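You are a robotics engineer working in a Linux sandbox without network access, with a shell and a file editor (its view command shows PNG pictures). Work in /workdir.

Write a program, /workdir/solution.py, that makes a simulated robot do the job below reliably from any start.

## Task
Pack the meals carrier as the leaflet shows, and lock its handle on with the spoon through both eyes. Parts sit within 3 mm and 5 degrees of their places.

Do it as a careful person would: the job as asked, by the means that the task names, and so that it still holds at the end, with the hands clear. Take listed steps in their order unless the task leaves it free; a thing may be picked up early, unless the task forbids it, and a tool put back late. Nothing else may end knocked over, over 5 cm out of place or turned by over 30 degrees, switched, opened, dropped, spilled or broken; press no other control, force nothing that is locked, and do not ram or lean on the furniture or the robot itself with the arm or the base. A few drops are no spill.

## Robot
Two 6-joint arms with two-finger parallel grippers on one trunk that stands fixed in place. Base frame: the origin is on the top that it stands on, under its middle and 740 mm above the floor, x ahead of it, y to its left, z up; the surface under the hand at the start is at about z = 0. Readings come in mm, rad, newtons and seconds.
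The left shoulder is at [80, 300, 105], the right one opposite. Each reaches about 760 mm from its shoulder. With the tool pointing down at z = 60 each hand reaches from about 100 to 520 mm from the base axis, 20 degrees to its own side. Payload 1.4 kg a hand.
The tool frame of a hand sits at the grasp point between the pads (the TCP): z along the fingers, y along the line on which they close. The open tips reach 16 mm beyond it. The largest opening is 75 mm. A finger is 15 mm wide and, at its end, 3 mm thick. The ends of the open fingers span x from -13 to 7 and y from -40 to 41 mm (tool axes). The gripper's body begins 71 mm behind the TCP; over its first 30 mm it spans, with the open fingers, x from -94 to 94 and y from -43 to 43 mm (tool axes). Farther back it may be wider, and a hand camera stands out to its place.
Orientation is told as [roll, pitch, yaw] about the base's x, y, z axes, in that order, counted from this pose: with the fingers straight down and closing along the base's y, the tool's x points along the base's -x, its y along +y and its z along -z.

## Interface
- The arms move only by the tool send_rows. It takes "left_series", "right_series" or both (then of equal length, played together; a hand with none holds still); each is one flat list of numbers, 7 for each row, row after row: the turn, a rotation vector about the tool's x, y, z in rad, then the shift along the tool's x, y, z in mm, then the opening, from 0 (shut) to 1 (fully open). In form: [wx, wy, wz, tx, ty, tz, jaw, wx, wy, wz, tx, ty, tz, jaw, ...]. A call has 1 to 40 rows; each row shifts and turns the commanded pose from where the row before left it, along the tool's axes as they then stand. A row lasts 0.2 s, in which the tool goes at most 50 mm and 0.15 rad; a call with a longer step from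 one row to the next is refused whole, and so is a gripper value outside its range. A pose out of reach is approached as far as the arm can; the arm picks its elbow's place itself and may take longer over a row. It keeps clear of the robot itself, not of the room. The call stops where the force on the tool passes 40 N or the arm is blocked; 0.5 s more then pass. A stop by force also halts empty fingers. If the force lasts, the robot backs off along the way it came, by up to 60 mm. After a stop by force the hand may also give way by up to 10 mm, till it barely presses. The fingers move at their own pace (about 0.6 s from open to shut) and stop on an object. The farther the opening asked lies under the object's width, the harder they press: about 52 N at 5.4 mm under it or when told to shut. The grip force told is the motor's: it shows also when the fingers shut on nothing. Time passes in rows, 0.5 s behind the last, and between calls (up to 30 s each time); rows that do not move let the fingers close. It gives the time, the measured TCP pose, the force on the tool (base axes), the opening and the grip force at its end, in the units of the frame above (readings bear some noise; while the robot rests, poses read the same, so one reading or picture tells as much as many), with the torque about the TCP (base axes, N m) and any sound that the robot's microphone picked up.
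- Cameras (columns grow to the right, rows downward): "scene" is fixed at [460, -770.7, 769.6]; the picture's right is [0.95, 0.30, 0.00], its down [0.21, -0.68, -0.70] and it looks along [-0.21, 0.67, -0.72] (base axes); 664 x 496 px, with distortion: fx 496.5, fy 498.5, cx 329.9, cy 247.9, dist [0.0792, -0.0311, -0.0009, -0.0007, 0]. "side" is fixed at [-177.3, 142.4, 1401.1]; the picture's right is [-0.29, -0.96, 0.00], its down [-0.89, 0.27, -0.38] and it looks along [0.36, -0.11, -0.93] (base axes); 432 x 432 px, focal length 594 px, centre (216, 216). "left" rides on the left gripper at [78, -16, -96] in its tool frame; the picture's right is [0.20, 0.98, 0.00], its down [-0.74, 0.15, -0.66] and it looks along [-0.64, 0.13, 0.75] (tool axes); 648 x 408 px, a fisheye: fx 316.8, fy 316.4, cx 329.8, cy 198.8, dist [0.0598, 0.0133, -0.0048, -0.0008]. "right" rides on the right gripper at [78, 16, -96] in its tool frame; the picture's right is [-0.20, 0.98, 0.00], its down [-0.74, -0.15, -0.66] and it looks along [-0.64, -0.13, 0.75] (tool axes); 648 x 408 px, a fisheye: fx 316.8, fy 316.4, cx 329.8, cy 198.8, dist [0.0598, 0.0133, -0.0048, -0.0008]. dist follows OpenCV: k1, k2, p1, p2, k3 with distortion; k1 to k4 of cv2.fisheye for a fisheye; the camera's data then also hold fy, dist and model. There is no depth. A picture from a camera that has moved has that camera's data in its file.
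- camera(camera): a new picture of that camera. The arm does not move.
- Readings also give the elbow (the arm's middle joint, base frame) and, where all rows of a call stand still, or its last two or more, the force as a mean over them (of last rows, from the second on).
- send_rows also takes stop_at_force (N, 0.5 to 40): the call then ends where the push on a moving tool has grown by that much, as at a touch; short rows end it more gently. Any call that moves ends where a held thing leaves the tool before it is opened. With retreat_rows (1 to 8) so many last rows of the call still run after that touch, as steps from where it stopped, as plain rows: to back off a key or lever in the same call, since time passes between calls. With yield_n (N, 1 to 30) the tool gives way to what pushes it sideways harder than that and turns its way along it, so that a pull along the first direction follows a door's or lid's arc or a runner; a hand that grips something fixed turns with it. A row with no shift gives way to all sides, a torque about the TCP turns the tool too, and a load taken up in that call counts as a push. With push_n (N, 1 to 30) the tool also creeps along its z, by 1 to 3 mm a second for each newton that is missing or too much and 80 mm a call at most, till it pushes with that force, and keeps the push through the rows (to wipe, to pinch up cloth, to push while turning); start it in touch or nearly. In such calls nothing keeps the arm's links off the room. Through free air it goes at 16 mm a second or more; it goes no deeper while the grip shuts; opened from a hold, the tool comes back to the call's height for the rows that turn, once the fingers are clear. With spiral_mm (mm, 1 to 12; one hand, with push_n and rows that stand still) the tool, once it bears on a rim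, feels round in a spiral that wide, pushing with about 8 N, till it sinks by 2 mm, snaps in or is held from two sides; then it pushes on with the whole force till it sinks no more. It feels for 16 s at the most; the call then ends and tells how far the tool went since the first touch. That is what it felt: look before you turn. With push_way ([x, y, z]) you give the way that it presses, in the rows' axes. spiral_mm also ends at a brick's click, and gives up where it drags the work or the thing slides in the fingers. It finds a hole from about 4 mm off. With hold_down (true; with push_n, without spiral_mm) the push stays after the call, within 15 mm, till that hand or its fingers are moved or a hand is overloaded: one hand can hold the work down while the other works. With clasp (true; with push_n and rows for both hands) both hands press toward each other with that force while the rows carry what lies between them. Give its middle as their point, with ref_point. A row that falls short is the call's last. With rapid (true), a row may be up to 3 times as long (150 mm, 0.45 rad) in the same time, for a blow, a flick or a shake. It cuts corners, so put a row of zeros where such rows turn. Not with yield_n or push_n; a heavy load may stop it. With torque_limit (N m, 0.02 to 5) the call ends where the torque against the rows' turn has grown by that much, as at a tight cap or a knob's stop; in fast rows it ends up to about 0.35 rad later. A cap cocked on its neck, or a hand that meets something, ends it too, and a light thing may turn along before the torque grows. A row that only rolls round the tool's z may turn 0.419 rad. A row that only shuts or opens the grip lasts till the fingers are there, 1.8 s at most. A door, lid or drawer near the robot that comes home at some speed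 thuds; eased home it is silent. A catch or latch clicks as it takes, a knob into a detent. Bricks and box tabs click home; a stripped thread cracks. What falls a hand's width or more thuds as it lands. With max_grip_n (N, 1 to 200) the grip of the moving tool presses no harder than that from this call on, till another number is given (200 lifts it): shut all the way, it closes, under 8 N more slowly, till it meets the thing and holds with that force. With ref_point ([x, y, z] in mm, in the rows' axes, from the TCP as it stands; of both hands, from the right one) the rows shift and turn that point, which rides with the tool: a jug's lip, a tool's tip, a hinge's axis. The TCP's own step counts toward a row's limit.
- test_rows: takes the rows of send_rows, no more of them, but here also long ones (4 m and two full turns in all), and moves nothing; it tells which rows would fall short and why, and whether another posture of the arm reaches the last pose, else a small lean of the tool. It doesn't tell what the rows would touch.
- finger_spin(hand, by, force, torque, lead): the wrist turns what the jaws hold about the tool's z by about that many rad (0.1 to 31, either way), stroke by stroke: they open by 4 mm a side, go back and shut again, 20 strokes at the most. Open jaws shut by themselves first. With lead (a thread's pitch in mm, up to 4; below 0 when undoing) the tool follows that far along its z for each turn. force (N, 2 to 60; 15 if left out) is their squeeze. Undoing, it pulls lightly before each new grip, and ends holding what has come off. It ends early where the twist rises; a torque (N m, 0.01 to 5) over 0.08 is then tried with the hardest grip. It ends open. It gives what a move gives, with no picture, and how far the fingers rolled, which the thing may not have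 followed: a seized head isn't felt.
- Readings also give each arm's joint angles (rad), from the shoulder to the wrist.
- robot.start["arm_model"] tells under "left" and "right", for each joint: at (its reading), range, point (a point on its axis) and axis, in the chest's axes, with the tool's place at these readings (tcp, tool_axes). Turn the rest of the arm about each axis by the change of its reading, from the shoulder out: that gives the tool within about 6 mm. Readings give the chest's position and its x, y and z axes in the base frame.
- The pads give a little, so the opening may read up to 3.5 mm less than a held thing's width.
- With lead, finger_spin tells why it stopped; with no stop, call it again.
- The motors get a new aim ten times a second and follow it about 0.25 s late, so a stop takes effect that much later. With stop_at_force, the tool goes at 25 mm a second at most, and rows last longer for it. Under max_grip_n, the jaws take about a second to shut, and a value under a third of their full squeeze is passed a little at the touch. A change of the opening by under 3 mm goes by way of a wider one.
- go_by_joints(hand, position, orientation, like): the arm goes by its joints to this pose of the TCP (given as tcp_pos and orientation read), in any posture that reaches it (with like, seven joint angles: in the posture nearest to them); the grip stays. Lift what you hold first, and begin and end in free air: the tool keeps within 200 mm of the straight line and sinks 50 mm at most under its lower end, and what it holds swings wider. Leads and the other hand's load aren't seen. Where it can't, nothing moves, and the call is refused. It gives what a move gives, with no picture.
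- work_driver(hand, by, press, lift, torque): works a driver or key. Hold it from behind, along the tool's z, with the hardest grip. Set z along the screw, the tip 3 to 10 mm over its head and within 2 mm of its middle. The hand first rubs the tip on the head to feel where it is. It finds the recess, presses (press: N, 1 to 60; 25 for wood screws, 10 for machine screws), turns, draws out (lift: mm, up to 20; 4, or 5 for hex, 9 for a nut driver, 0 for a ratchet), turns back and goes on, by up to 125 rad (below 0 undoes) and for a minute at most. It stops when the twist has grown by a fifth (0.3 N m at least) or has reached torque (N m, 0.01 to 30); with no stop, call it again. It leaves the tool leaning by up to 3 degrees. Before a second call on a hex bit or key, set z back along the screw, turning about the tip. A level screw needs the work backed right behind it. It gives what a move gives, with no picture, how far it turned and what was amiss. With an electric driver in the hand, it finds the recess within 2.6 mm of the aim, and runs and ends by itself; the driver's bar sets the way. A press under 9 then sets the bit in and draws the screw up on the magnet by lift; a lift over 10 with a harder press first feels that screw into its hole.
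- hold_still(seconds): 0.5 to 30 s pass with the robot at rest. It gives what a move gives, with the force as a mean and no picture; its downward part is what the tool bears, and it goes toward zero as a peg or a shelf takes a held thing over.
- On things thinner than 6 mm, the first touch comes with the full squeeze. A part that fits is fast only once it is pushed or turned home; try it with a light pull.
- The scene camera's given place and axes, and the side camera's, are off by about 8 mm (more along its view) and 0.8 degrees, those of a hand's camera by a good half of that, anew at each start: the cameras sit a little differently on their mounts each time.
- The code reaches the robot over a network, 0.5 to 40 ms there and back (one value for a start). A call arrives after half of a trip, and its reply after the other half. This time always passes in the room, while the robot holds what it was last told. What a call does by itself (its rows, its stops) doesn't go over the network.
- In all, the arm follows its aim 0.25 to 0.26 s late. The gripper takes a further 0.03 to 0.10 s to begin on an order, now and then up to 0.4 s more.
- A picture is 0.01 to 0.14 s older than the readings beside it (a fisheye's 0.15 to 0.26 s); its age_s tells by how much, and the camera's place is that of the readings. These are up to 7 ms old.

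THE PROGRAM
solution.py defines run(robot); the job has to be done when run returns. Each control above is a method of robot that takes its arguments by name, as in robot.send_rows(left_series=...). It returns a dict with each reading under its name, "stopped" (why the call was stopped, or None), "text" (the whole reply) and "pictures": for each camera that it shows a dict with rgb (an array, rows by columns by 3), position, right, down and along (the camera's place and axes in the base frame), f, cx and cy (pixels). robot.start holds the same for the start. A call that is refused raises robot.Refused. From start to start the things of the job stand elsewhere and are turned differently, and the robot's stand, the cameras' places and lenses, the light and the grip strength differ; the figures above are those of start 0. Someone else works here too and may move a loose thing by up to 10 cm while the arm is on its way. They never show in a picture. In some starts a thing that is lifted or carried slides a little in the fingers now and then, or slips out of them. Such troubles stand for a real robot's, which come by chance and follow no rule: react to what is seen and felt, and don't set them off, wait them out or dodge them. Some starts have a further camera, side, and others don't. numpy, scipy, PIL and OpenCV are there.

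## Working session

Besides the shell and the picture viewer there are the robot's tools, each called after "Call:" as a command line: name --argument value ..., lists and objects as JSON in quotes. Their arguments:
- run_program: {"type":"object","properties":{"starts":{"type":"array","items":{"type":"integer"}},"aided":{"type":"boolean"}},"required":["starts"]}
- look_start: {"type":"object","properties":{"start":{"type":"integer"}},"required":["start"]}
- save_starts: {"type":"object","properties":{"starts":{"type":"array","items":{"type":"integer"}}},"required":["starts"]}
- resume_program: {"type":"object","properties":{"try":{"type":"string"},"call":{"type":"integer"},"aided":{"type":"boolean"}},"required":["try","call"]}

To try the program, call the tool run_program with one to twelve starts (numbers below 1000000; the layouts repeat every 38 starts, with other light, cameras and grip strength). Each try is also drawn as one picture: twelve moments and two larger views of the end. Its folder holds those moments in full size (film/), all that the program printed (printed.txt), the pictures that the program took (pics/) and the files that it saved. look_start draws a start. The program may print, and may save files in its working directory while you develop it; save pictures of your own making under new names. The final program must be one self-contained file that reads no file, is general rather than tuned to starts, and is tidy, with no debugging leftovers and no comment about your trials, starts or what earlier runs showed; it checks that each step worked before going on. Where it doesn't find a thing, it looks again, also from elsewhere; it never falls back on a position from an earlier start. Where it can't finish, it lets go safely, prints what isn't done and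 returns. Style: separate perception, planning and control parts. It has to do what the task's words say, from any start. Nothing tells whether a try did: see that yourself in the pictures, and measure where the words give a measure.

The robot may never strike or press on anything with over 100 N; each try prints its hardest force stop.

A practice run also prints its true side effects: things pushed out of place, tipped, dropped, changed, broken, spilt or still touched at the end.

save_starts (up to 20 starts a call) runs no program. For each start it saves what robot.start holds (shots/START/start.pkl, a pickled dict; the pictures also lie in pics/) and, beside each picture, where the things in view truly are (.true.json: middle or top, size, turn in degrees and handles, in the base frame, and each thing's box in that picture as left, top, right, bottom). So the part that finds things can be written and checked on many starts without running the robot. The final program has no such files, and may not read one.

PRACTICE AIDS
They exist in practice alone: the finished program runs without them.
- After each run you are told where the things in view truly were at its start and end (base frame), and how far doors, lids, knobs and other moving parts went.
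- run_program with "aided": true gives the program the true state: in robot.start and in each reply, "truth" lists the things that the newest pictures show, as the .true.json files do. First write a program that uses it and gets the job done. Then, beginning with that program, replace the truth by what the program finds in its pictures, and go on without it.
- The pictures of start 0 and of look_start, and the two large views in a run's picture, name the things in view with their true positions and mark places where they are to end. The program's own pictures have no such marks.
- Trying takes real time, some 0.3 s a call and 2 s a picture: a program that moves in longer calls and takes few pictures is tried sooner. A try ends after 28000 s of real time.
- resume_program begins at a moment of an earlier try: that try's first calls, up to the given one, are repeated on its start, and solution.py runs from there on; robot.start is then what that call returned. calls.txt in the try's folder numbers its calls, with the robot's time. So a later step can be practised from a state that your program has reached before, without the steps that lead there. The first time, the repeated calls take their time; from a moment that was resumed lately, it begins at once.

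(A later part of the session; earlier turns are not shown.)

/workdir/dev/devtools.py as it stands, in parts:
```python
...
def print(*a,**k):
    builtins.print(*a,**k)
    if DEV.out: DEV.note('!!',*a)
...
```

Call:
run_program --starts '[195,196,197,198,199,200,201,202,203,204,205,206]'

```text
start 195: the program ran to its end; ended at 1156 s after 860 calls; force stops 0; side effects: none; picture: runs/030_start195/film.png
truly, at the start (base frame, mm): carrier frame middle [282.0, -6.0, 110.0], turned 107.0 degrees; boiled rice tin middle [294.0, 200.0, 24.0], turned 59.0 degrees; dal tin middle [133.0, -82.0, 24.0], turned 180.0 degrees; chicken curry tin middle [341.0, 361.0, 24.0], turned 152.0 degrees; empty tin middle [207.0, -445.0, 24.0], turned 157.0 degrees; pickle cup middle [328.0, -189.0, 14.0], turned 90.0 degrees; carrier lid middle [544.0, 354.0, 12.0], turned 41.0 degrees; carrier handle middle [431.0, 129.0, 30.0], turned -94.0 degrees; locking spoon middle [381.0, -324.0, 24.0], turned -122.0 degrees; spoon rest middle [382.0, -323.0, 12.0], turned -122.0 degrees; leaflet middle [635.0, -11.0, 133.0], turned -96.0 degrees
truly, at the end (base frame, mm): carrier frame middle [182.0, 122.0, 110.0], turned 80.0 degrees; boiled rice tin middle [180.0, 123.0, 29.0], turned -162.0 degrees; dal tin middle [181.0, 123.0, 71.0], turned 171.0 degrees; chicken curry tin middle [181.0, 122.0, 113.0], turned 42.0 degrees; empty tin middle [181.0, 122.0, 155.0], turned -92.0 degrees; pickle cup middle [181.0, 123.0, 149.0], turned 150.0 degrees; carrier lid middle [181.0, 121.0, 185.0], turned -8.0 degrees; carrier handle middle [181.0, 121.0, 227.0], turned -100.0 degrees; locking spoon middle [177.0, 103.0, 201.0], turned -100.0 degrees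; spoon rest middle [382.0, -323.0, 12.0], turned -122.0 degrees
Setback: the rice tin does not show where it should be
Setback: the right arm stopped: stopped in row 20 (right hand): the held thing left the tool; the commanded pose is now the measured one
Setback: the left arm stopped: stopped in row 2 (left hand): the held thing left the tool; the commanded pose is now the measured one
Setback: the spoon does not show where it should be
The carrier is packed and locked.

start 196: the program ran to its end; ended at 741 s after 590 calls; force stops 0; side effects: none; picture: runs/030_start196/film.png
truly, at the start (base frame, mm): carrier frame middle [281.0, 85.0, 110.0], turned -106.0 degrees; boiled rice tin middle [250.0, 287.0, 24.0], turned 31.0 degrees; dal tin middle [309.0, -114.0, 24.0], turned -84.0 degrees; chicken curry tin middle [313.0, 464.0, 24.0], turned -58.0 degrees; empty tin middle [164.0, -129.0, 24.0], turned -86.0 degrees; pickle cup middle [558.0, -233.0, 14.0], turned 118.0 degrees; carrier lid middle [530.0, 460.0, 12.0], turned 93.0 degrees; carrier handle middle [443.0, 48.0, 30.0], turned -90.0 degrees; locking spoon middle [443.0, -221.0, 24.0], turned -86.0 degrees; spoon rest middle [443.0, -219.0, 12.0], turned -86.0 degrees; leaflet middle [649.0, 143.0, 133.0], turned -95.0 degrees; dough roll middle [170.0, -640.0, 37.0], turned -90.0 degrees; steel saucer middle [170.0, -640.0, 6.0], turned -90.0 degrees
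truly, at the end (base frame, mm): carrier frame middle [281.0, 85.0, 110.0], turned -106.0 degrees; boiled rice tin middle [283.0, 85.0, 29.0], turned -42.0 degrees; dal tin middle [282.0, 85.0, 71.0], turned -40.0 degrees; chicken curry tin middle [282.0, 84.0, 113.0], turned -155.0 degrees; empty tin middle [282.0, 84.0, 155.0], turned -64.0 degrees; pickle cup middle [282.0, 85.0, 149.0], turned 133.0 degrees; carrier lid middle [282.0, 84.0, 185.0], turned 58.0 degrees; carrier handle middle [282.0, 87.0, 227.0], turned -106.0 degrees; locking spoon middle [275.0, 66.0, 201.0], turned -106.0 degrees; spoon rest middle [443.0, -219.0, 12.0], turned -86.0 degrees; leaflet middle [649.0, 143.0, 133.0], turned -95.0 degrees
The carrier is packed and locked.

start 197: the program ran to its end; ended at 565 s after 389 calls; force stops 0; side effects: none; picture: runs/030_start197/film.png
truly, at the start (base frame, mm): carrier frame middle [172.0, -141.0, 110.0], turned 85.0 degrees; boiled rice tin middle [161.0, 18.0, 24.0], turned -161.0 degrees; dal tin middle [307.0, -302.0, 24.0], turned 16.0 degrees; chicken curry tin middle [176.0, 197.0, 24.0], turned -22.0 degrees; empty tin middle [251.0, -529.0, 24.0], turned 93.0 degrees; pickle cup middle [505.0, -379.0, 14.0], turned 63.0 degrees; carrier lid middle [366.0, 224.0, 12.0], turned 111.0 degrees; carrier handle middle [428.0, -43.0, 30.0], turned 153.0 degrees; locking spoon middle [423.0, -408.0, 24.0], turned -101.0 degrees; spoon rest middle [423.0, -406.0, 12.0], turned -101.0 degrees; leaflet middle [652.0, -89.0, 133.0], turned -92.0 degrees
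truly, at the end (base frame, mm): carrier frame middle [301.0, 81.0, 110.0], turned 63.0 degrees; boiled rice tin middle [301.0, 83.0, 29.0], turned 109.0 degrees; dal tin middle [301.0, 81.0, 71.0], turned 88.0 degrees; chicken curry tin middle [301.0, 81.0, 113.0], turned -109.0 degrees; empty tin middle [302.0, 81.0, 155.0], turned 170.0 degrees; pickle cup middle [505.0, -379.0, 14.0], turned 63.0 degrees; carrier lid middle [366.0, 224.0, 12.0], turned 111.0 degrees; carrier handle middle [428.0, -43.0, 30.0], turned 153.0 degrees; locking spoon middle [423.0, -408.0, 24.0], turned -101.0 degrees; leaflet middle [652.0, -89.0, 133.0], turned -92.0 degrees
Setback: the right arm stopped: stopped in row 2 (right hand): the held thing left the tool; the commanded pose is now the measured one
Setback: no free path for the left arm
Setback: no free path for the left arm
Setback: no free path for the left arm
Setback: no free path for the left arm
Setback: no free path for the left arm
Setback: no free path for the left arm
Setback: no free path for the left arm
Setback: no free path for the left arm
Setback: no free path for the left arm
Setback: no free path for the left arm
Not packed: cup, lid, handle, spoon

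start 198: the program ran to its end; ended at 838 s after 717 calls; force stops 0; side effects: none; picture: runs/030_start198/film.png
truly, at the start (base frame, mm): carrier frame middle [233.0, -101.0, 110.0], turned 34.0 degrees; boiled rice tin middle [304.0, 51.0, 24.0], turned 178.0 degrees; dal tin middle [245.0, -307.0, 24.0], turned -167.0 degrees; chicken curry tin middle [162.0, 96.0, 24.0], turned 155.0 degrees; empty tin middle [274.0, -493.0, 24.0], turned 16.0 degrees; pickle cup middle [403.0, -72.0, 14.0], turned -41.0 degrees; carrier lid middle [420.0, 239.0, 12.0], turned -30.0 degrees; carrier handle middle [428.0, 69.0, 30.0], turned -95.0 degrees; locking spoon middle [404.0, -346.0, 24.0], turned -102.0 degrees; spoon rest middle [404.0, -344.0, 12.0], turned -102.0 degrees; leaflet middle [603.0, -195.0, 133.0], turned -86.0 degrees
truly, at the end (base frame, mm): carrier frame middle [280.0, 212.0, 110.0], turned 58.0 degrees; boiled rice tin middle [280.0, 212.0, 29.0], turned -94.0 degrees; dal tin middle [280.0, 213.0, 71.0], turned -118.0 degrees; chicken curry tin middle [280.0, 213.0, 113.0], turned 177.0 degrees; empty tin middle [280.0, 213.0, 155.0], turned 155.0 degrees; pickle cup middle [281.0, 213.0, 149.0], turned -13.0 degrees; carrier lid middle [280.0, 212.0, 185.0], turned -2.0 degrees; carrier handle middle [281.0, 213.0, 227.0], turned -122.0 degrees; locking spoon middle [270.0, 196.0, 201.0], turned -122.0 degrees; spoon rest middle [404.0, -344.0, 12.0], turned -102.0 degrees; leaflet middle [603.0, -195.0, 133.0], turned -86.0 degrees
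The carrier is packed and locked.

start 199: the program ran to its end; ended at 969 s after 807 calls; force stops 0; side effects: none; picture: runs/030_start199/film.png
truly, at the start (base frame, mm): carrier frame middle [284.0, 179.0, 110.0], turned -2.0 degrees; boiled rice tin middle [203.0, 340.0, 24.0], turned -107.0 degrees; dal tin middle [205.0, 20.0, 24.0], turned -166.0 degrees; chicken curry tin middle [242.0, 501.0, 24.0], turned -169.0 degrees; empty tin middle [173.0, -139.0, 24.0], turned 115.0 degrees; pickle cup middle [395.0, 34.0, 14.0], turned 179.0 degrees; carrier lid middle [433.0, 579.0, 12.0], turned 61.0 degrees; carrier handle middle [379.0, 364.0, 30.0], turned -79.0 degrees; locking spoon middle [418.0, -119.0, 24.0], turned -112.0 degrees; spoon rest middle [419.0, -117.0, 12.0], turned -112.0 degrees; leaflet middle [611.0, 150.0, 133.0], turned -94.0 degrees; dough roll middle [170.0, -540.0, 37.0], turned -90.0 degrees; steel saucer middle [170.0, -540.0, 6.0], turned -90.0 degrees
truly, at the end (base frame, mm): carrier frame middle [364.0, 169.0, 110.0], turned 63.0 degrees; boiled rice tin middle [366.0, 170.0, 29.0], turned 148.0 degrees; dal tin middle [367.0, 170.0, 71.0], turned -104.0 degrees; chicken curry tin middle [366.0, 170.0, 113.0], turned -170.0 degrees; empty tin middle [365.0, 169.0, 155.0], turned -163.0 degrees; pickle cup middle [367.0, 169.0, 149.0], turned 142.0 degrees; carrier lid middle [365.0, 169.0, 185.0], turned -38.0 degrees; carrier handle middle [365.0, 169.0, 227.0], turned -117.0 degrees; locking spoon middle [355.0, 152.0, 201.0], turned -117.0 degrees; spoon rest middle [419.0, -117.0, 12.0], turned -112.0 degrees; dough roll middle [170.0, -540.0, 37.0], turned -90.0 degrees; leaflet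 middle [611.0, 150.0, 133.0], turned -94.0 degrees; steel saucer middle [170.0, -540.0, 6.0], turned -90.0 degrees
Setback: the left arm stopped: stopped in row 2 (left hand): the held thing left the tool; the commanded pose is now the measured one
Setback: the left arm stopped: stopped in row 2 (left hand): the held thing left the tool; the commanded pose is now the measured one
Setback: the left arm stopped: stopped in row 2 (left hand): the held thing left the tool; the commanded pose is now the measured one
Setback: the handle has moved
The carrier is packed and locked.

start 200: the program ran to its end; ended at 826 s after 635 calls; force stops 0; side effects: none; picture: runs/030_start200/film.png
truly, at the start (base frame, mm): carrier frame middle [384.0, -160.0, 110.0], turned 22.0 degrees; boiled rice tin middle [163.0, 65.0, 24.0], turned 61.0 degrees; dal tin middle [214.0, -354.0, 24.0], turned 124.0 degrees; chicken curry tin middle [193.0, 271.0, 24.0], turned 136.0 degrees; empty tin middle [357.0, -551.0, 24.0], turned -6.0 degrees; pickle cup middle [250.0, -91.0, 14.0], turned 34.0 degrees; carrier lid middle [433.0, 187.0, 12.0], turned 37.0 degrees; carrier handle middle [443.0, 12.0, 30.0], turned -91.0 degrees; locking spoon middle [348.0, -355.0, 24.0], turned -87.0 degrees; spoon rest middle [348.0, -353.0, 12.0], turned -87.0 degrees; leaflet middle [608.0, -124.0, 133.0], turned -90.0 degrees
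truly, at the end (base frame, mm): carrier frame middle [300.0, 121.0, 110.0], turned 66.0 degrees; boiled rice tin middle [301.0, 121.0, 29.0], turned -4.0 degrees; dal tin middle [301.0, 122.0, 71.0], turned -161.0 degrees; chicken curry tin middle [301.0, 121.0, 113.0], turned 154.0 degrees; empty tin middle [300.0, 121.0, 155.0], turned 127.0 degrees; pickle cup middle [300.0, 120.0, 149.0], turned 80.0 degrees; carrier lid middle [301.0, 120.0, 185.0], turned 53.0 degrees; carrier handle middle [300.0, 120.0, 227.0], turned -114.0 degrees; locking spoon middle [292.0, 103.0, 201.0], turned -114.0 degrees; spoon rest middle [348.0, -353.0, 12.0], turned -87.0 degrees; leaflet middle [608.0, -124.0, 133.0], turned -90.0 degrees
Setback: the empty tin has moved
The carrier is packed and locked.

start 201: the program ran to its end; ended at 915 s after 779 calls; force stops 0; side effects: none; picture: runs/030_start201/film.png
truly, at the start (base frame, mm): carrier frame middle [184.0, -12.0, 110.0], turned -139.0 degrees; boiled rice tin middle [160.0, 158.0, 24.0], turned -24.0 degrees; dal tin middle [354.0, -59.0, 24.0], turned -173.0 degrees; chicken curry tin middle [280.0, 339.0, 24.0], turned 107.0 degrees; empty tin middle [329.0, -329.0, 24.0], turned 107.0 degrees; pickle cup middle [304.0, 151.0, 14.0], turned -19.0 degrees; carrier lid middle [429.0, 385.0, 12.0], turned 15.0 degrees; carrier handle middle [450.0, 135.0, 30.0], turned -103.0 degrees; locking spoon middle [492.0, -263.0, 24.0], turned -85.0 degrees; spoon rest middle [492.0, -261.0, 12.0], turned -85.0 degrees; leaflet middle [652.0, 31.0, 133.0], turned -86.0 degrees
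truly, at the end (base frame, mm): carrier frame middle [432.0, 90.0, 110.0], turned -142.0 degrees; boiled rice tin middle [433.0, 90.0, 29.0], turned 64.0 degrees; dal tin middle [433.0, 89.0, 71.0], turned -167.0 degrees; chicken curry tin middle [433.0, 89.0, 113.0], turned 126.0 degrees; empty tin middle [433.0, 90.0, 155.0], turned -173.0 degrees; pickle cup middle [433.0, 90.0, 149.0], turned -33.0 degrees; carrier lid middle [433.0, 90.0, 185.0], turned -47.0 degrees; carrier handle middle [432.0, 90.0, 227.0], turned -142.0 degrees; locking spoon middle [417.0, 79.0, 201.0], turned -142.0 degrees; spoon rest middle [492.0, -261.0, 12.0], turned -85.0 degrees
Setback: the left arm stopped: stopped in row 27 (left hand): the held thing left the tool; the commanded pose is now the measured one
The carrier is packed and locked.

start 202: the program ran to its end; ended at 847 s after 646 calls; force stops 0; side effects: none; picture: runs/030_start202/film.png
truly, at the start (base frame, mm): carrier frame middle [271.0, -154.0, 110.0], turned 160.0 degrees; boiled rice tin middle [133.0, 44.0, 24.0], turned 95.0 degrees; dal tin middle [198.0, -382.0, 24.0], turned -167.0 degrees; chicken curry tin middle [167.0, 187.0, 24.0], turned -18.0 degrees; empty tin middle [287.0, -558.0, 24.0], turned -174.0 degrees; pickle cup middle [310.0, -304.0, 14.0], turned 64.0 degrees; carrier lid middle [463.0, 223.0, 12.0], turned 86.0 degrees; carrier handle middle [351.0, 70.0, 30.0], turned 42.0 degrees; locking spoon middle [409.0, -387.0, 24.0], turned -81.0 degrees; spoon rest middle [409.0, -385.0, 12.0], turned -81.0 degrees; leaflet middle [617.0, -194.0, 133.0], turned -95.0 degrees
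truly, at the end (base frame, mm): carrier frame middle [420.0, -59.0, 110.0], turned -126.0 degrees; boiled rice tin middle [421.0, -59.0, 29.0], turned 99.0 degrees; dal tin middle [420.0, -60.0, 71.0], turned -43.0 degrees; chicken curry tin middle [420.0, -60.0, 113.0], turned -54.0 degrees; empty tin middle [421.0, -59.0, 155.0], turned -91.0 degrees; pickle cup middle [421.0, -59.0, 149.0], turned 137.0 degrees; carrier lid middle [420.0, -60.0, 185.0], turned 61.0 degrees; carrier handle middle [419.0, -60.0, 227.0], turned 54.0 degrees; locking spoon middle [408.0, -75.0, 201.0], turned -126.0 degrees; spoon rest middle [409.0, -385.0, 12.0], turned -81.0 degrees; leaflet middle [617.0, -194.0, 133.0], turned -95.0 degrees
Setback: the curry tin does not show where it should be
The carrier is packed and locked.

start 203: the program ran to its end; ended at 860 s after 699 calls; force stops 0; side effects: none; picture: runs/030_start203/film.png
truly, at the start (base frame, mm): carrier frame middle [437.0, -89.0, 110.0], turned 92.0 degrees; boiled rice tin middle [248.0, 134.0, 24.0], turned 114.0 degrees; dal tin middle [236.0, -51.0, 24.0], turned 153.0 degrees; chicken curry tin middle [240.0, 329.0, 24.0], turned 153.0 degrees; empty tin middle [321.0, -436.0, 24.0], turned -139.0 degrees; pickle cup middle [180.0, -187.0, 14.0], turned 125.0 degrees; carrier lid middle [420.0, 305.0, 12.0], turned -145.0 degrees; carrier handle middle [444.0, 126.0, 30.0], turned -97.0 degrees; locking spoon middle [459.0, -302.0, 24.0], turned -87.0 degrees; spoon rest middle [459.0, -300.0, 12.0], turned -87.0 degrees; leaflet middle [647.0, -90.0, 133.0], turned -96.0 degrees
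truly, at the end (base frame, mm): carrier frame middle [382.0, -12.0, 110.0], turned 62.0 degrees; boiled rice tin middle [382.0, -11.0, 29.0], turned 76.0 degrees; dal tin middle [382.0, -12.0, 71.0], turned 165.0 degrees; chicken curry tin middle [383.0, -12.0, 113.0], turned 36.0 degrees; empty tin middle [382.0, -12.0, 155.0], turned -71.0 degrees; pickle cup middle [383.0, -12.0, 149.0], turned -163.0 degrees; carrier lid middle [382.0, -12.0, 185.0], turned -173.0 degrees; carrier handle middle [382.0, -13.0, 227.0], turned -118.0 degrees; locking spoon middle [372.0, -29.0, 201.0], turned -117.0 degrees; spoon rest middle [459.0, -300.0, 12.0], turned -87.0 degrees
Setback: the left arm stopped: stopped in row 11 (left hand): the held thing left the tool; the commanded pose is now the measured one
The carrier is packed and locked.

start 204: the program ran to its end; ended at 828 s after 645 calls; force stops 0; side effects: none; picture: runs/030_start204/film.png
truly, at the start (base frame, mm): carrier frame middle [234.0, -7.0, 110.0], turned 157.0 degrees; boiled rice tin middle [229.0, 199.0, 24.0], turned -87.0 degrees; dal tin middle [214.0, -203.0, 24.0], turned -121.0 degrees; chicken curry tin middle [187.0, 340.0, 24.0], turned -70.0 degrees; empty tin middle [339.0, -428.0, 24.0], turned -38.0 degrees; pickle cup middle [402.0, 40.0, 14.0], turned -30.0 degrees; carrier lid middle [336.0, 348.0, 12.0], turned -7.0 degrees; carrier handle middle [370.0, 171.0, 30.0], turned -104.0 degrees; locking spoon middle [450.0, -272.0, 24.0], turned -90.0 degrees; spoon rest middle [450.0, -270.0, 12.0], turned -90.0 degrees; leaflet middle [614.0, -49.0, 133.0], turned -81.0 degrees
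truly, at the end (base frame, mm): carrier frame middle [260.0, 71.0, 110.0], turned -113.0 degrees; boiled rice tin middle [261.0, 71.0, 29.0], turned 12.0 degrees; dal tin middle [261.0, 71.0, 71.0], turned -53.0 degrees; chicken curry tin middle [261.0, 71.0, 113.0], turned 114.0 degrees; empty tin middle [260.0, 70.0, 155.0], turned 70.0 degrees; pickle cup middle [261.0, 71.0, 149.0], turned -33.0 degrees; carrier lid middle [260.0, 71.0, 185.0], turned -40.0 degrees; carrier handle middle [261.0, 71.0, 227.0], turned -113.0 degrees; locking spoon middle [253.0, 52.0, 201.0], turned -113.0 degrees; spoon rest middle [450.0, -270.0, 12.0], turned -90.0 degrees
Setback: the curry tin does not show where it should be
The carrier is packed and locked.

start 205: the program ran to its end; ended at 811 s after 669 calls; force stops 0; side effects: none; picture: runs/030_start205/film.png
truly, at the start (base frame, mm): carrier frame middle [189.0, 194.0, 110.0], turned -179.0 degrees; boiled rice tin middle [258.0, 351.0, 24.0], turned 84.0 degrees; dal tin middle [304.0, 13.0, 24.0], turned -74.0 degrees; chicken curry tin middle [177.0, 601.0, 24.0], turned 13.0 degrees; empty tin middle [173.0, -140.0, 24.0], turned 164.0 degrees; pickle cup middle [415.0, 167.0, 14.0], turned 82.0 degrees; carrier lid middle [529.0, 478.0, 12.0], turned -151.0 degrees; carrier handle middle [386.0, 345.0, 30.0], turned -84.0 degrees; locking spoon middle [444.0, -65.0, 24.0], turned -84.0 degrees; spoon rest middle [443.0, -63.0, 12.0], turned -84.0 degrees; leaflet middle [649.0, 156.0, 133.0], turned -99.0 degrees; dough roll middle [170.0, -540.0, 37.0], turned -90.0 degrees; steel saucer middle [170.0, -540.0, 6.0], turned -90.0 degrees
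truly, at the end (base frame, mm): carrier frame middle [270.0, 181.0, 110.0], turned -108.0 degrees; boiled rice tin middle [269.0, 181.0, 29.0], turned 96.0 degrees; dal tin middle [270.0, 181.0, 71.0], turned 29.0 degrees; chicken curry tin middle [270.0, 181.0, 113.0], turned -155.0 degrees; empty tin middle [270.0, 181.0, 155.0], turned -173.0 degrees; pickle cup middle [270.0, 181.0, 149.0], turned 87.0 degrees; carrier lid middle [270.0, 181.0, 185.0], turned 170.0 degrees; carrier handle middle [271.0, 180.0, 227.0], turned -108.0 degrees; locking spoon middle [264.0, 162.0, 201.0], turned -108.0 degrees; dough roll middle [170.0, -540.0, 37.0], turned -90.0 degrees; spoon rest middle [443.0, -63.0, 12.0], turned -84.0 degrees; leaflet middle [649.0, 156.0, 133.0], turned -99.0 degrees
Setback: the cup does not show where it should be
The carrier is packed and locked.

start 206: the program ran to its end; ended at 806 s after 636 calls; force stops 0; side effects: none; picture: runs/030_start206/film.png
truly, at the start (base frame, mm): carrier frame middle [388.0, 271.0, 110.0], turned -89.0 degrees; boiled rice tin middle [234.0, 376.0, 24.0], turned 168.0 degrees; dal tin middle [166.0, 93.0, 24.0], turned 172.0 degrees; chicken curry tin middle [161.0, 528.0, 24.0], turned -37.0 degrees; empty tin middle [224.0, -172.0, 24.0], turned 94.0 degrees; pickle cup middle [304.0, 114.0, 14.0], turned -58.0 degrees; carrier lid middle [378.0, 638.0, 12.0], turned 81.0 degrees; carrier handle middle [412.0, 442.0, 30.0], turned -102.0 degrees; locking spoon middle [443.0, -13.0, 24.0], turned -83.0 degrees; dough roll middle [170.0, -440.0, 37.0], turned -90.0 degrees; steel saucer middle [170.0, -440.0, 6.0], turned -90.0 degrees; spoon rest middle [443.0,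 -11.0, 12.0], turned -83.0 degrees; leaflet middle [644.0, 228.0, 133.0], turned -88.0 degrees; slotted die middle [20.0, -467.0, 28.0], turned -90.0 degrees; die rest middle [20.0, -510.0, 13.0], turned -90.0 degrees
truly, at the end (base frame, mm): carrier frame middle [419.0, 209.0, 110.0], turned -134.0 degrees; boiled rice tin middle [420.0, 208.0, 29.0], turned 114.0 degrees; dal tin middle [420.0, 208.0, 71.0], turned -73.0 degrees; chicken curry tin middle [419.0, 209.0, 113.0], turned -121.0 degrees; empty tin middle [419.0, 208.0, 155.0], turned 160.0 degrees; pickle cup middle [420.0, 208.0, 149.0], turned -62.0 degrees; carrier lid middle [419.0, 208.0, 185.0], turned -3.0 degrees; carrier handle middle [420.0, 210.0, 227.0], turned -134.0 degrees; locking spoon middle [404.0, 195.0, 201.0], turned -133.0 degrees; dough roll middle [170.0, -440.0, 37.0], turned -90.0 degrees; steel saucer middle [170.0, -440.0, 6.0], turned -90.0 degrees; leaflet middle [644.0, 228.0, 133.0], turned -88.0 degrees
The carrier is packed and locked.
```

View /workdir/runs/030_start197/film.png

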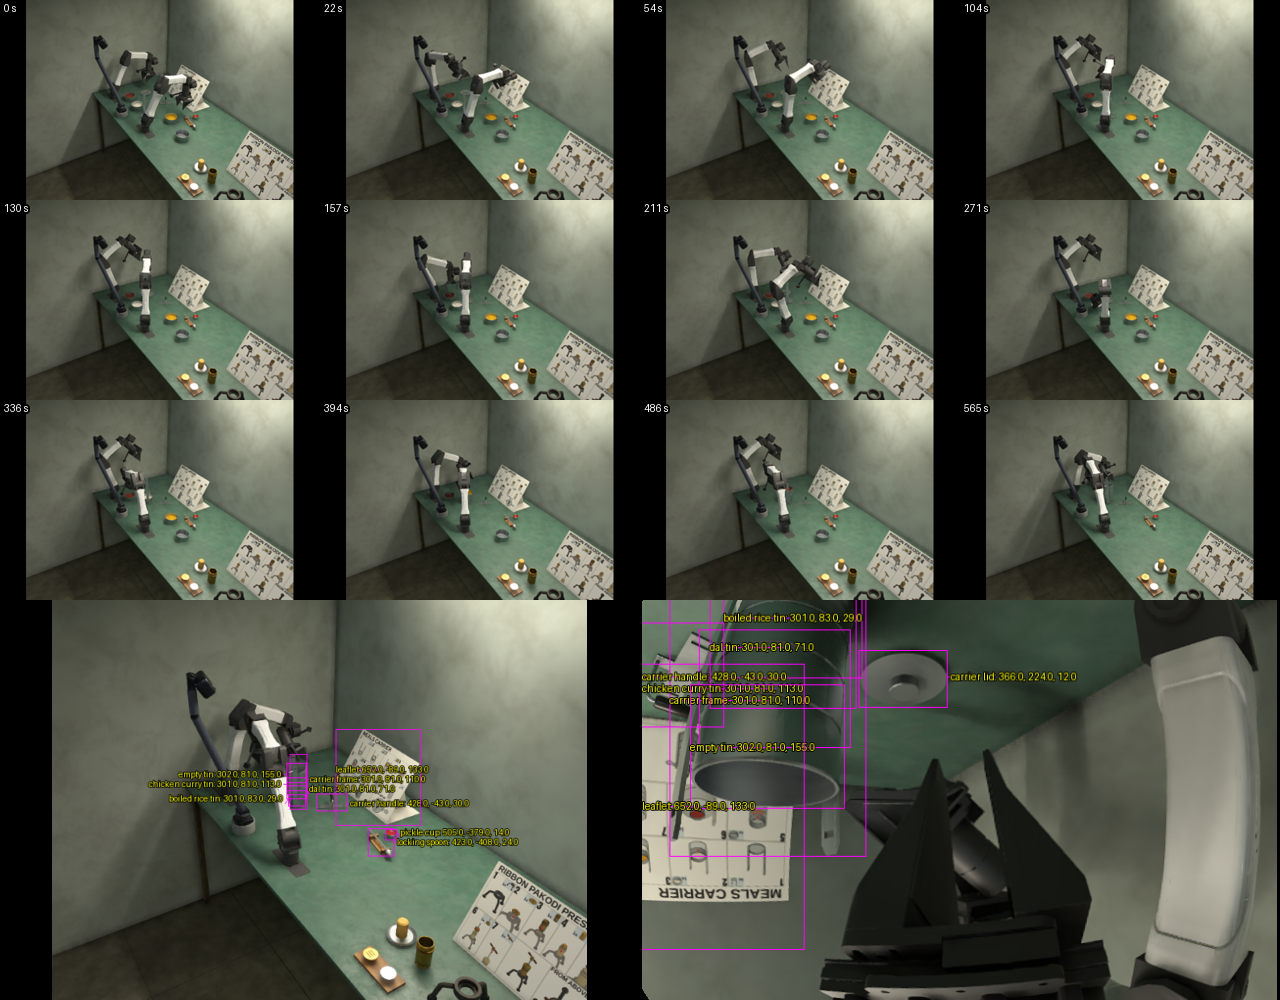

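```bash
cd /workdir; ls runs/030_start197 runs/030_start197/film; ls runs/030_start197/pics | tail -12; tail -32 runs/030_start197/calls.txt | cut -c1-260; cat src/60_control.py
```

```text
runs/030_start197:
calls.txt
film
film.png
pics
printed.txt
solution.py

runs/030_start197/film:
00_0s.png
01_22s.png
02_54s.png
03_104s.png
04_130s.png
05_157s.png
06_211s.png
07_271s.png
08_336s.png
09_394s.png
10_486s.png
11_565s.png
405_right.json
405_right.png
406_left.json
406_left.png
408_right.json
408_right.png
409_left.json
409_left.png
417_right.json
417_right.png
418_left.json
418_left.png
358 541.0 s send_rows
359 541.0 s camera
360 541.0 s camera
361 542.5 s send_rows
362 543.4 s send_rows
363 544.4 s send_rows
364 545.3 s send_rows
365 546.2 s send_rows
366 547.2 s send_rows
367 548.1 s send_rows
368 548.2 s camera
369 548.2 s camera
370 549.8 s send_rows
371 549.8 s camera
372 549.8 s camera
373 551.3 s send_rows
374 552.6 s send_rows
375 553.6 s send_rows
376 554.5 s send_rows
377 555.5 s send_rows
378 556.4 s send_rows
379 557.4 s send_rows
380 557.4 s camera
381 557.4 s camera
382 558.6 s send_rows
383 559.6 s send_rows
384 560.5 s send_rows
385 561.5 s send_rows
386 562.4 s send_rows
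387 563.4 s send_rows
388 564.3 s send_rows
389 565.3 s send_rows
# =============================================================================
# Control: one arm
# =============================================================================

PACE, LADEN_PACE = 45.0, 28.0  # mm a row in free travel
ROWS_PER_CALL = 40
# Checked steps: their length, whether each miss trims the command, and by how much one may fall short.
# Where the hand or its load may touch, trimming would build up force.
Manner = namedtuple("Manner", "step steer shortfall")
BRISK, CREEP, PUSH, BACK = Manner(14, True, 8), Manner(7, True, 7), Manner(9.5, False, 4.2), Manner(14, False, 10)
FRICTION = 1e-3 * np.array([2.2, 3.8, 4.2, 3.6, 3.3, 3.2])  # rad by which a moving joint trails its aim
TRIM_LIMIT = 0.04
EMPTY_GAP = 0.7  # shut fingers that read less hold nothing


class Blocked(Setback):
    """Something is in the way of a hand or of its load."""


def read_arms(reply):
    """Joint angles and jaw opening of both arms. The angles are taken from the tool's pose, which reads finer."""
    readings = {}
    for hand in HANDS:
        R = Rotation.from_euler("xyz", reply[hand + "_orientation"]).as_matrix() @ FINGERS_DOWN
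        q = solve_joints(hand, pose(R, reply[hand + "_tcp_pos"]))
        told = np.delete(reply[hand + "_joint angles"], 2)
        readings[hand] = told if q is None or np.abs(q - told).max() > 0.05 else q, reply[hand + "_finger_gap"]
    return readings


class Arm:
    """Sends an arm along postures and keeps the belief up with its readings."""

    def __init__(self, robot, belief, hand):
        self.robot, self.belief, self.hand = robot, belief, hand
        self.bearing = False  # whether the part in the fingers hangs on the arm
        self.opening = FULL_GAP
        self.trail = []  # the postures by which the hand has come into a tight place
        self._start_over()

    def _start_over(self):
        self.posture = self.aim = self.belief.joints[self.hand]  # as last wanted, and as commanded for that
        self.command = tool_pose(self.hand, self.aim)  # where the rows sent so far have led
        self.trim, self.trimmed = np.zeros(6), 0  # what the joints were found to fall short by, and over how many steps
        self.anchored = False

    @property
    def tool(self):
        return self.belief.pose(self.hand)

    @property
    def wanted(self):
        return self.belief.links(self.hand, self.posture)[-1]

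    def _take(self, reply):
        self.belief.track(read_arms(reply))
        DEV.reply(self, reply)  # DEV
        trouble = reply["stopped"] or next((key for key in reply if "out of reach" in key), None)
        if trouble:
            self._start_over()
            raise Setback(f"the {self.hand} arm stopped: {trouble}")

    def _send(self, aims):
        series = []
        for self.aim in aims:
            step = inverse(self.command) @ tool_pose(self.hand, self.aim)
            # Rounded as the robot rounds them, so that the commanded pose stays known.
            turn, move = Rotation.from_matrix(step[:3, :3]).as_rotvec().round(4), step[:3, 3].round(1)
            self.command = self.command @ pose(rot(turn), move)
            series += [*turn.tolist(), *move.tolist(), self.opening / FULL_GAP]
        try:
            reply = self.robot.send_rows(**{self.hand + "_series": series})
        except self.robot.Refused as refusal:
            self._start_over()
            raise Setback(f"the {self.hand} arm refused a move: {refusal}") from refusal
        self._take(reply)

    def anchor(self):
        """Rows are relative: set the commanded pose outright, where the hand is, if a stop has left it unknown."""
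        if self.anchored:
            return
        aim = self._aim_for(self.posture)
        command = tool_pose(self.hand, aim)
        angles = Rotation.from_matrix(command[:3, :3] @ FINGERS_DOWN).as_euler("xyz")
        with contextlib.suppress(self.robot.Refused):
            reply = self.robot.go_by_joints(hand=self.hand, position=command[:3, 3].tolist(),
                                            orientation=angles.tolist(), like=np.insert(aim, 2, 0).tolist())
            self.aim, self.command, self.anchored = aim, command, True
            self._take(reply)

    def _sag(self, q):
        load = self.belief.held_by(self.hand)
        return sag(self.hand, q, load, self.belief.local[load]) if load and self.bearing else np.zeros(6)

    def _aim_for(self, q):
        return np.clip(q - self._sag(q) + self.trim, JOINT_LOW + 0.004, JOINT_HIGH - 0.004)

    def follow(self, postures, rest=2):
        """Travel through closely spaced postures, easing in and out."""
        self.trim, self.trimmed = np.zeros(6), 0
        aims = np.array([self.aim] + [self._aim_for(q) for q in postures])
        tools = [tool_pose(self.hand, aim) for aim in aims]
        steps = np.array([gap_between(a, b) for a, b in zip(tools, tools[1:])])
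        pace = LADEN_PACE if self.belief.held_by(self.hand) else PACE
        progress = np.r_[0, np.cumsum((steps / (pace, pace * 0.003)).max(1) + 1e-9)]
        for count in range(1, ROWS_PER_CALL - rest + 1):
            speeds = np.minimum(1, np.minimum(np.arange(count) + 1, count - np.arange(count)) / 3)
            if speeds.sum() >= progress[-1]:
                marks = np.cumsum(speeds) / speeds.sum() * progress[-1]
                self.posture = postures[-1]
                self._send([*np.transpose([np.interp(marks, progress, joint) for joint in aims.T]), *[aims[-1]] * rest])
                return
        self.follow(postures[:len(postures) // 2], 0)
        self.follow(postures[len(postures) // 2:], rest)

    def _posture_for(self, tool):
        q = self.belief.joints_for(self.hand, tool)
        if joint_margin(q) < -0.01:
            raise Setback(f"the {self.hand} arm can't reach that far")
        return q

    def advance(self, tool, point=(0, 0, 0), manner=BRISK):
        """Go straight to a true tool pose in short steps, checking where a point on the tool has got to."""
        way = unit(apply(tool, point) - apply(self.wanted, point))
        for T in straight(self.wanted, tool, manner.step + 0.5):
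            self.posture = q = self._posture_for(T)
            self._send([self._aim_for(q + np.clip(2 * (q - self.belief.joints[self.hand]), -FRICTION, FRICTION))] * 2)
            miss = apply(T, point) - apply(self.tool, point)
            DEV.step(self, miss, way, rotvec(T[:3, :3] @ self.tool[:3, :3].T), manner.step, manner.steer, self.trimmed)  # DEV
            if miss @ way > manner.shortfall + (0 if self.trimmed else 10):
                raise Blocked(f"something is in the way of the {self.hand} hand")
            if manner.steer:
                self.trimmed += 1
                change = max(0.4, 0.9 / self.trimmed) * (q - self.belief.joints[self.hand])
                self.trim = np.clip(self.trim + change, -TRIM_LIMIT, TRIM_LIMIT)

    def mark(self):
        self.trail.append(self.posture)

    def withdraw(self, marks=None):
        """Go back out along the trail, all the way or by so many marks."""
        for _ in self.trail[:marks]:
            self.advance(self.belief.links(self.hand, self.trail.pop())[-1])

    def bear(self, bearing):
        """Take up the weight of the part in the fingers, or leave it to what the part stands on."""
        before, self.bearing, self.trimmed = self._sag(self.posture), bearing, 0
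        self._send([self.aim + share * (before - self._sag(self.posture)) for share in (0.5, 1)])

    def set_opening(self, gap):
        self.opening = float(np.clip(gap, 0, FULL_GAP))
        self._send([self.aim] * 3)
        return self.belief.gap[self.hand]
```

```bash
cd /workdir && cat > solution.py <<'E'
def run(robot):
    for h in ("left","right"):
        print(h, robot.start[h+"_joint angles"], robot.start[h+"_tcp_pos"], robot.start[h+"_finger_gap"])
E
cat src/40_belief.py; cat dev/replay.py | head -30; cat dev/stuck.py
```

```text
# =============================================================================
# Perception: one Kalman filter over the arms' errors, the cameras and the parts
# =============================================================================

LINK_MASSES = ((0.15, (0, 0, 0)), (1.47, (0, 0, 130)), (0.98, (-54, 0, 121)),
               (0.47, (0, 0, 60)), (0.40, (0, 0, 36)), (0.70, (0, 0, 80)))
# A joint is off its reading by an offset, by flex and play under its load, and by slack that comes and goes.
ERROR_MEAN = 1e-3 * np.array([[0] * 6, [0, 0.45, 0.45, 3, 3, 3], [0, 0, 0, 1.8, 1.8, 0], [0] * 6]).ravel()
SLACK = 1e-3 * np.array([2, 2.2, 2.2, 4, 4, 4])
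ERROR_SPREAD = np.r_[1e-3 * np.array([6, 6, 12, 45, 45, 45, 0, 0.5, 0.5, 3, 3, 0, 0, 1, 1, 1.5, 1.5, 0]), SLACK]
MOUNT_SPREAD = (2.7, 2.7, 4.8, 0.005, 0.005, 0.005)
LEVEL = 0.09  # the tilt up to which a part counts as upright

# The bounds of free travel, and by how much more an arm may be off while it is not gauged.
Room = namedtuple("Room", "right left far slop")
UNSEEN_ROOM = Room(right=-430, left=430, far=550, slop=20)


def on_table(shift_spread, turn_spread=0.0):
    """The spread of something that can only slide and turn on its support."""
    return shift_spread, shift_spread, 0.0, 0.0, 0.0, turn_spread


def error_terms(hand, q):
    """The matrix that turns an arm's error parameters into joint angles."""
    links, twists, torque = link_poses(hand, q), joint_twists(hand, q), np.zeros(6)
    for k, (mass, centre) in enumerate(LINK_MASSES):
        weight = -9.81 * mass * UP
        torque[:k + 1] += (np.r_[weight, np.cross(apply(links[k], centre), weight)] @ twists)[:k + 1] / 1000
    return np.hstack([np.eye(6), np.diag(torque), np.diag(np.tanh(torque / 0.05)), np.eye(6)])


class Belief:
    """A tree of uncertain poses with their joint covariance. The root, None, is the table."""

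    def __init__(self, readings):
        self.parent, self.local, self.slot = {}, {}, {}
        self.covariance = np.zeros((0, 0))
        self.errors = {hand: ERROR_MEAN.copy() for hand in HANDS}
        self.joints = {hand: q for hand, (q, _) in readings.items()}
        self.gap, self.terms = {}, {}
        self.room = UNSEEN_ROOM
        self.strays = set()  # the parts that have slipped out or could not be got at, till they are taken up
        self.tried = []  # hands and postures at which the step under way has been tried
        for hand in HANDS:
            self.parent.update({hand + " base": None, hand: hand + " base", hand + " camera": hand})
            self.local.update({hand + " base": pose(), hand + " camera": camera_mount(hand)})
        self.doubt_all()
        self.track(readings)

    def doubt_all(self):
        """Keep the estimates, but trust them no more than before the first picture."""
        for name in self.things:
            self._reset(name, on_table(5, 0.03 if SHAPES[name].symmetry else 0))
        for hand in HANDS:
            base = hand + " base"
            self._reset(base, (3, 3, 3, 0.005, 0.005, 0.005))
            self._reset(hand, ERROR_SPREAD)
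            self._reset(hand + " camera", MOUNT_SPREAD)
            # An arm is zeroed in the middle of its work space: there the offsets hardly displace the tool.
            middle = np.array([400, 300 * SIDE[hand], 110.0])
            twists = joint_twists(hand, solve_joints(hand, pose(FINGERS_DOWN, middle)))
            rows = np.zeros((6, len(self.covariance)))
            rows[:, self.slot[base]] = adjoint(pose(p=middle))
            rows[:3, self.slot[hand][:6]] = -(adjoint(pose(p=-middle)) @ twists)[:3]
            self._substitute(self.slot[base], rows)

    def _reset(self, name, spread):
        if name not in self.slot:
            self.slot[name] = len(self.covariance) + np.arange(len(spread))
            self.covariance = np.pad(self.covariance, (0, len(spread)))
        self.covariance[self.slot[name]] = self.covariance[:, self.slot[name]] = 0
        self.loosen(name, spread)

    def _substitute(self, slot, rows):
        change = np.eye(len(self.covariance))
        change[slot] = rows
        self.covariance = change @ self.covariance @ change.T

    def put(self, name, local, spread, parent=None):
        """Forget what was known of a thing and believe it here, in its parent's axes."""
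        self.parent[name], self.local[name] = parent, local
        self._reset(name, spread)

    def forget(self, name):
        """Count a thing as missing; its last pose on the table stays as a hint."""
        if name in self.things:
            self.local[name] = self.pose(name)
            del self.parent[name]

    def loosen(self, name, spread, axes=None):
        """Admit that a thing may have moved; the spread is told in its own axes, or in others given in them."""
        noise = np.diag(np.square(spread))
        if axes is not None:
            noise = adjoint(axes) @ noise @ adjoint(axes).T
        self.covariance[np.ix_(self.slot[name], self.slot[name])] += noise

    def attach(self, name, parent):
        """From now on the thing moves with another parent."""
        self.local[name], rows = self.relation(parent, name)
        self.parent[name] = parent
        self._substitute(self.slot[name], rows)

    def stand(self, name, height):
        """Take it that a thing stands upright at this height in its parent's axes."""
        T, H = self.relation(self.parent[name], name)
        information = np.diag([0, 0, 1e2, 1e6, 1e6, 0])
        self.absorb(H, information, information @ log_pose(inverse(T) @ upright(T, height)), 0)

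    def track(self, readings):
        """Take new joint and jaw readings; motion renews the joints' slack."""
        for hand, (q, gap) in readings.items():
            moved = np.abs(q - self.joints[hand])
            kept, slack = np.exp(-moved / 0.15 - moved.max() / 0.6), self.slot[hand][-6:]
            self.errors[hand][-6:] *= kept
            self.covariance[slack] *= kept[:, None]
            self.covariance[:, slack] *= kept
            self.covariance[slack, slack] += (1 - kept**2) * SLACK**2
            self.joints[hand], self.gap[hand], self.terms[hand] = q, gap, error_terms(hand, q)

    def open_room(self):
        """The work place reaches an arm's length to each side of the parts as first found, and wherever one gets to."""
        ys = np.array([self.pose(name)[1, 3] for name in PARTS if name in self.things])
        sides = [self.room.right, self.room.left, ys.min() - 80, ys.max() + 80]
        if self.room == UNSEEN_ROOM:
            sides += [ys.mean() - 615, ys.mean() + 540]
        self.room = Room(right=min(sides), left=max(sides), far=740, slop=0)

    def imagine(self, **joints):
        """A copy to plan with, in which the named arms have other postures."""
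        other = copy.copy(self)
        other.parent, other.local, other.gap = dict(self.parent), dict(self.local), dict(self.gap)
        other.joints = {**self.joints, **joints}
        return other

    def with_thing(self, name, local, parent=None):
        """A copy to plan with, in which a thing is elsewhere."""
        other = self.imagine()
        other.parent[name], other.local[name], other.strays = parent, local, self.strays - {name}
        return other

    @property
    def readings(self):
        return {hand: (self.joints[hand], self.gap[hand]) for hand in HANDS}

    @property
    def things(self):
        return [name for name in SHAPES if self.parent.get(name, name) in (None, *self.parent)]

    @property
    def missing(self):
        return [name for name in SHAPES if name not in self.parent]

    @property
    def askew(self):
        """The parts, but for the spoon, that lean, lie or stand on something else."""
        return [name for name in PARTS[:-1] if self.parent.get(name, name) is None
                and (tilt_of(self.local[name]) > LEVEL or self.local[name][2, 3] > 6)]

    def held_by(self, hand):
        return next((name for name in self.things if self.parent[name] == hand), None)

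    def bias(self, hand):
        return self.terms[hand] @ self.errors[hand]

    def links(self, hand, q):
        """True poses of the links and the tool when the joints read q."""
        return [self.local[hand + " base"] @ T for T in link_poses(hand, q + self.bias(hand))]

    def joints_for(self, hand, tool):
        """The joint readings at which the tool truly has this pose, or None."""
        q = solve_joints(hand, inverse(self.local[hand + " base"]) @ tool)
        return None if q is None else q - self.bias(hand)

    def pose(self, name):
        if name is None:
            return pose()
        if name in HANDS:
            return self.links(name, self.joints[name])[-1]
        return self.pose(self.parent[name]) @ self.local[name]

    def _jacobian(self, name):
        J = np.zeros((6, len(self.covariance)))
        while name is not None:
            if name in HANDS:
                twists = joint_twists(name, self.joints[name] + self.bias(name))
                J[:, self.slot[name]] = adjoint(self.local[name + " base"]) @ twists @ self.terms[name]
            else:
                J[:, self.slot[name]] = adjoint(self.pose(name))
            name = self.parent[name]
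        return J

    def relation(self, viewer, name):
        """A thing's pose in the viewer's axes, and how the state's errors twist it in its own."""
        T = self.pose(name)
        return inverse(self.pose(viewer)) @ T, adjoint(inverse(T)) @ (self._jacobian(name) - self._jacobian(viewer))

    def absorb(self, H, information, pull, noise):
        """Update by evidence about the twist H x, given in information form."""
        cross = self.covariance @ H.T
        gain = cross @ np.linalg.inv(np.eye(6) + information @ (H @ cross + noise))
        step = gain @ pull
        self.covariance -= gain @ information @ cross.T
        self.covariance = (self.covariance + self.covariance.T) / 2
        for name, slot in self.slot.items():
            if name in HANDS:
                self.errors[name] += step[slot]
            else:
                self.local[name] = self.local[name] @ exp_twist(step[slot])


exec(open('/workdir/dev/lib.py').read())
DEV.quiet=True
def replay(r,name='spoon'):
    n=len(glob.glob(r+'/s*.pkl'));S=[pickle.load(open(r+'/s%03d.pkl'%k,'rb')) for k in range(n)]
    k=next(k for k in range(n) if S[k]['belief']['parent'].get(name) in HANDS);b=belief_of(S[k]);hold=b.local[name];looks=-1;k0=k
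    BL=[int(l.split()[0]) for l in open(r+'/trace.txt') if 'BLOCKED' in l];F=[]
    DEV.fit=lambda b,v,n,f,d:F.append('%s%d:%.2f%s'%(v.hand[0],f.count,f.support,'D'*int(d))) if n==name else 0
    while k<n:
        ks=[k,k+1] if k+1<n and S[k+1]['call']==S[k]['call']+1 else [k]
        V,_=load_views(r,ks);s=S[k];p=s['belief']['parent'].get(name)
        if p!=b.parent[name]: break
        b.track(V[0].readings)
        if k==k0: observe(b,V,name)
        elif len(ks)==1:
            if looks>=0: foresee_droop(b,hold,looks)
            looks+=1
            for m in ('lid','handle','frame',name): observe(b,V,m,loose=False)
        else:
            for m in (name,'frame'): admit_disturbance(b,m,.12)
            for m in ('frame','lid','handle'): observe(b,V,m,loose=m=='frame')
            pre=apply(b.relation('frame',name)[0],(-104,0,25.2))[2]
            observe(b,V,name)
            T=b.relation('frame',name)[0];t=S[ks[-1]]['truth'];tr=apply(inverse(true_pose(t['carrier frame'])),t['locking spoon']['centre'])
            print(k,int(s['t']),' '.join(F[-3:]),'x %.0f dx %.1f'%(abs(T[0,3]),abs(T[0,3])-abs(tr[0])),'tip y %.1f z %.1f'%tuple(apply(T,(-104,0,25.2))[1:]),'(%.1f) bowl %.1f'%(pre,apply(T,(83,0,25.2))[2]),'droop %.0f'%(-1e3*rotvec((inverse(hold)@b.local[name])[:3,:3])[1]),'BLOCKED'*any(0<x-s['t']<4 for x in BL),flush=True)
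        k+=len(ks)
if __name__=='__main__':
    for st in sys.argv[2:]: print('--',st);replay(rundir(int(sys.argv[1]),int(st)))
exec(open('/workdir/dev/lib.py').read())
def stuck(run,s,name):
    r=rundir(run,s);k=max(int(f.split('ck')[-1][:-4]) for f in glob.glob(r+'/ck*.pkl'))
    b=ck(r,k);b.parent[name]=None;b.tried=[];b.joints={h:HOME for h in HANDS};return b
CASES=((179,'cup'),(172,'handle'),(177,'spoon'),(163,'spoon'),(180,'spoon'),(181,'spoon'))
```

Call:
resume_program --try "030_start197" --call 389 --aided true

```text
start 197: the program ran to its end; ended at 565 s after 0 calls; force stops 0; side effects: none; picture: runs/031_start197/film.png
truly, at the start (base frame, mm): carrier frame middle [172.0, -141.0, 110.0], turned 85.0 degrees; boiled rice tin middle [161.0, 18.0, 24.0], turned -161.0 degrees; dal tin middle [307.0, -302.0, 24.0], turned 16.0 degrees; chicken curry tin middle [176.0, 197.0, 24.0], turned -22.0 degrees; empty tin middle [251.0, -529.0, 24.0], turned 93.0 degrees; pickle cup middle [505.0, -379.0, 14.0], turned 63.0 degrees; carrier lid middle [366.0, 224.0, 12.0], turned 111.0 degrees; carrier handle middle [428.0, -43.0, 30.0], turned 153.0 degrees; locking spoon middle [423.0, -408.0, 24.0], turned -101.0 degrees; spoon rest middle [423.0, -406.0, 12.0], turned -101.0 degrees; leaflet middle [652.0, -89.0, 133.0], turned -92.0 degrees
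truly, at the end (base frame, mm): carrier frame middle [301.0, 81.0, 110.0], turned 63.0 degrees; boiled rice tin middle [301.0, 83.0, 29.0], turned 109.0 degrees; dal tin middle [301.0, 81.0, 71.0], turned 88.0 degrees; chicken curry tin middle [301.0, 81.0, 113.0], turned -109.0 degrees; empty tin middle [302.0, 81.0, 155.0], turned 170.0 degrees; pickle cup middle [505.0, -379.0, 14.0], turned 63.0 degrees; carrier lid middle [366.0, 224.0, 12.0], turned 111.0 degrees; carrier handle middle [428.0, -43.0, 30.0], turned 153.0 degrees; locking spoon middle [423.0, -408.0, 24.0], turned -101.0 degrees; leaflet middle [652.0, -89.0, 133.0], turned -92.0 degrees
left [-0.105, 0.272, 0.0, 1.737, 1.274, 0.702, 1.943] [407.2, 182.1, 159.2] 74.9
right [1.381, 0.579, 0.0, 0.745, 1.311, 1.873, 0.541] [176.2, 157.2, 216.1] 20.3
```

```bash
cd /workdir && cp dev/final_v12.py solution.py
```

```text
(no output)
```

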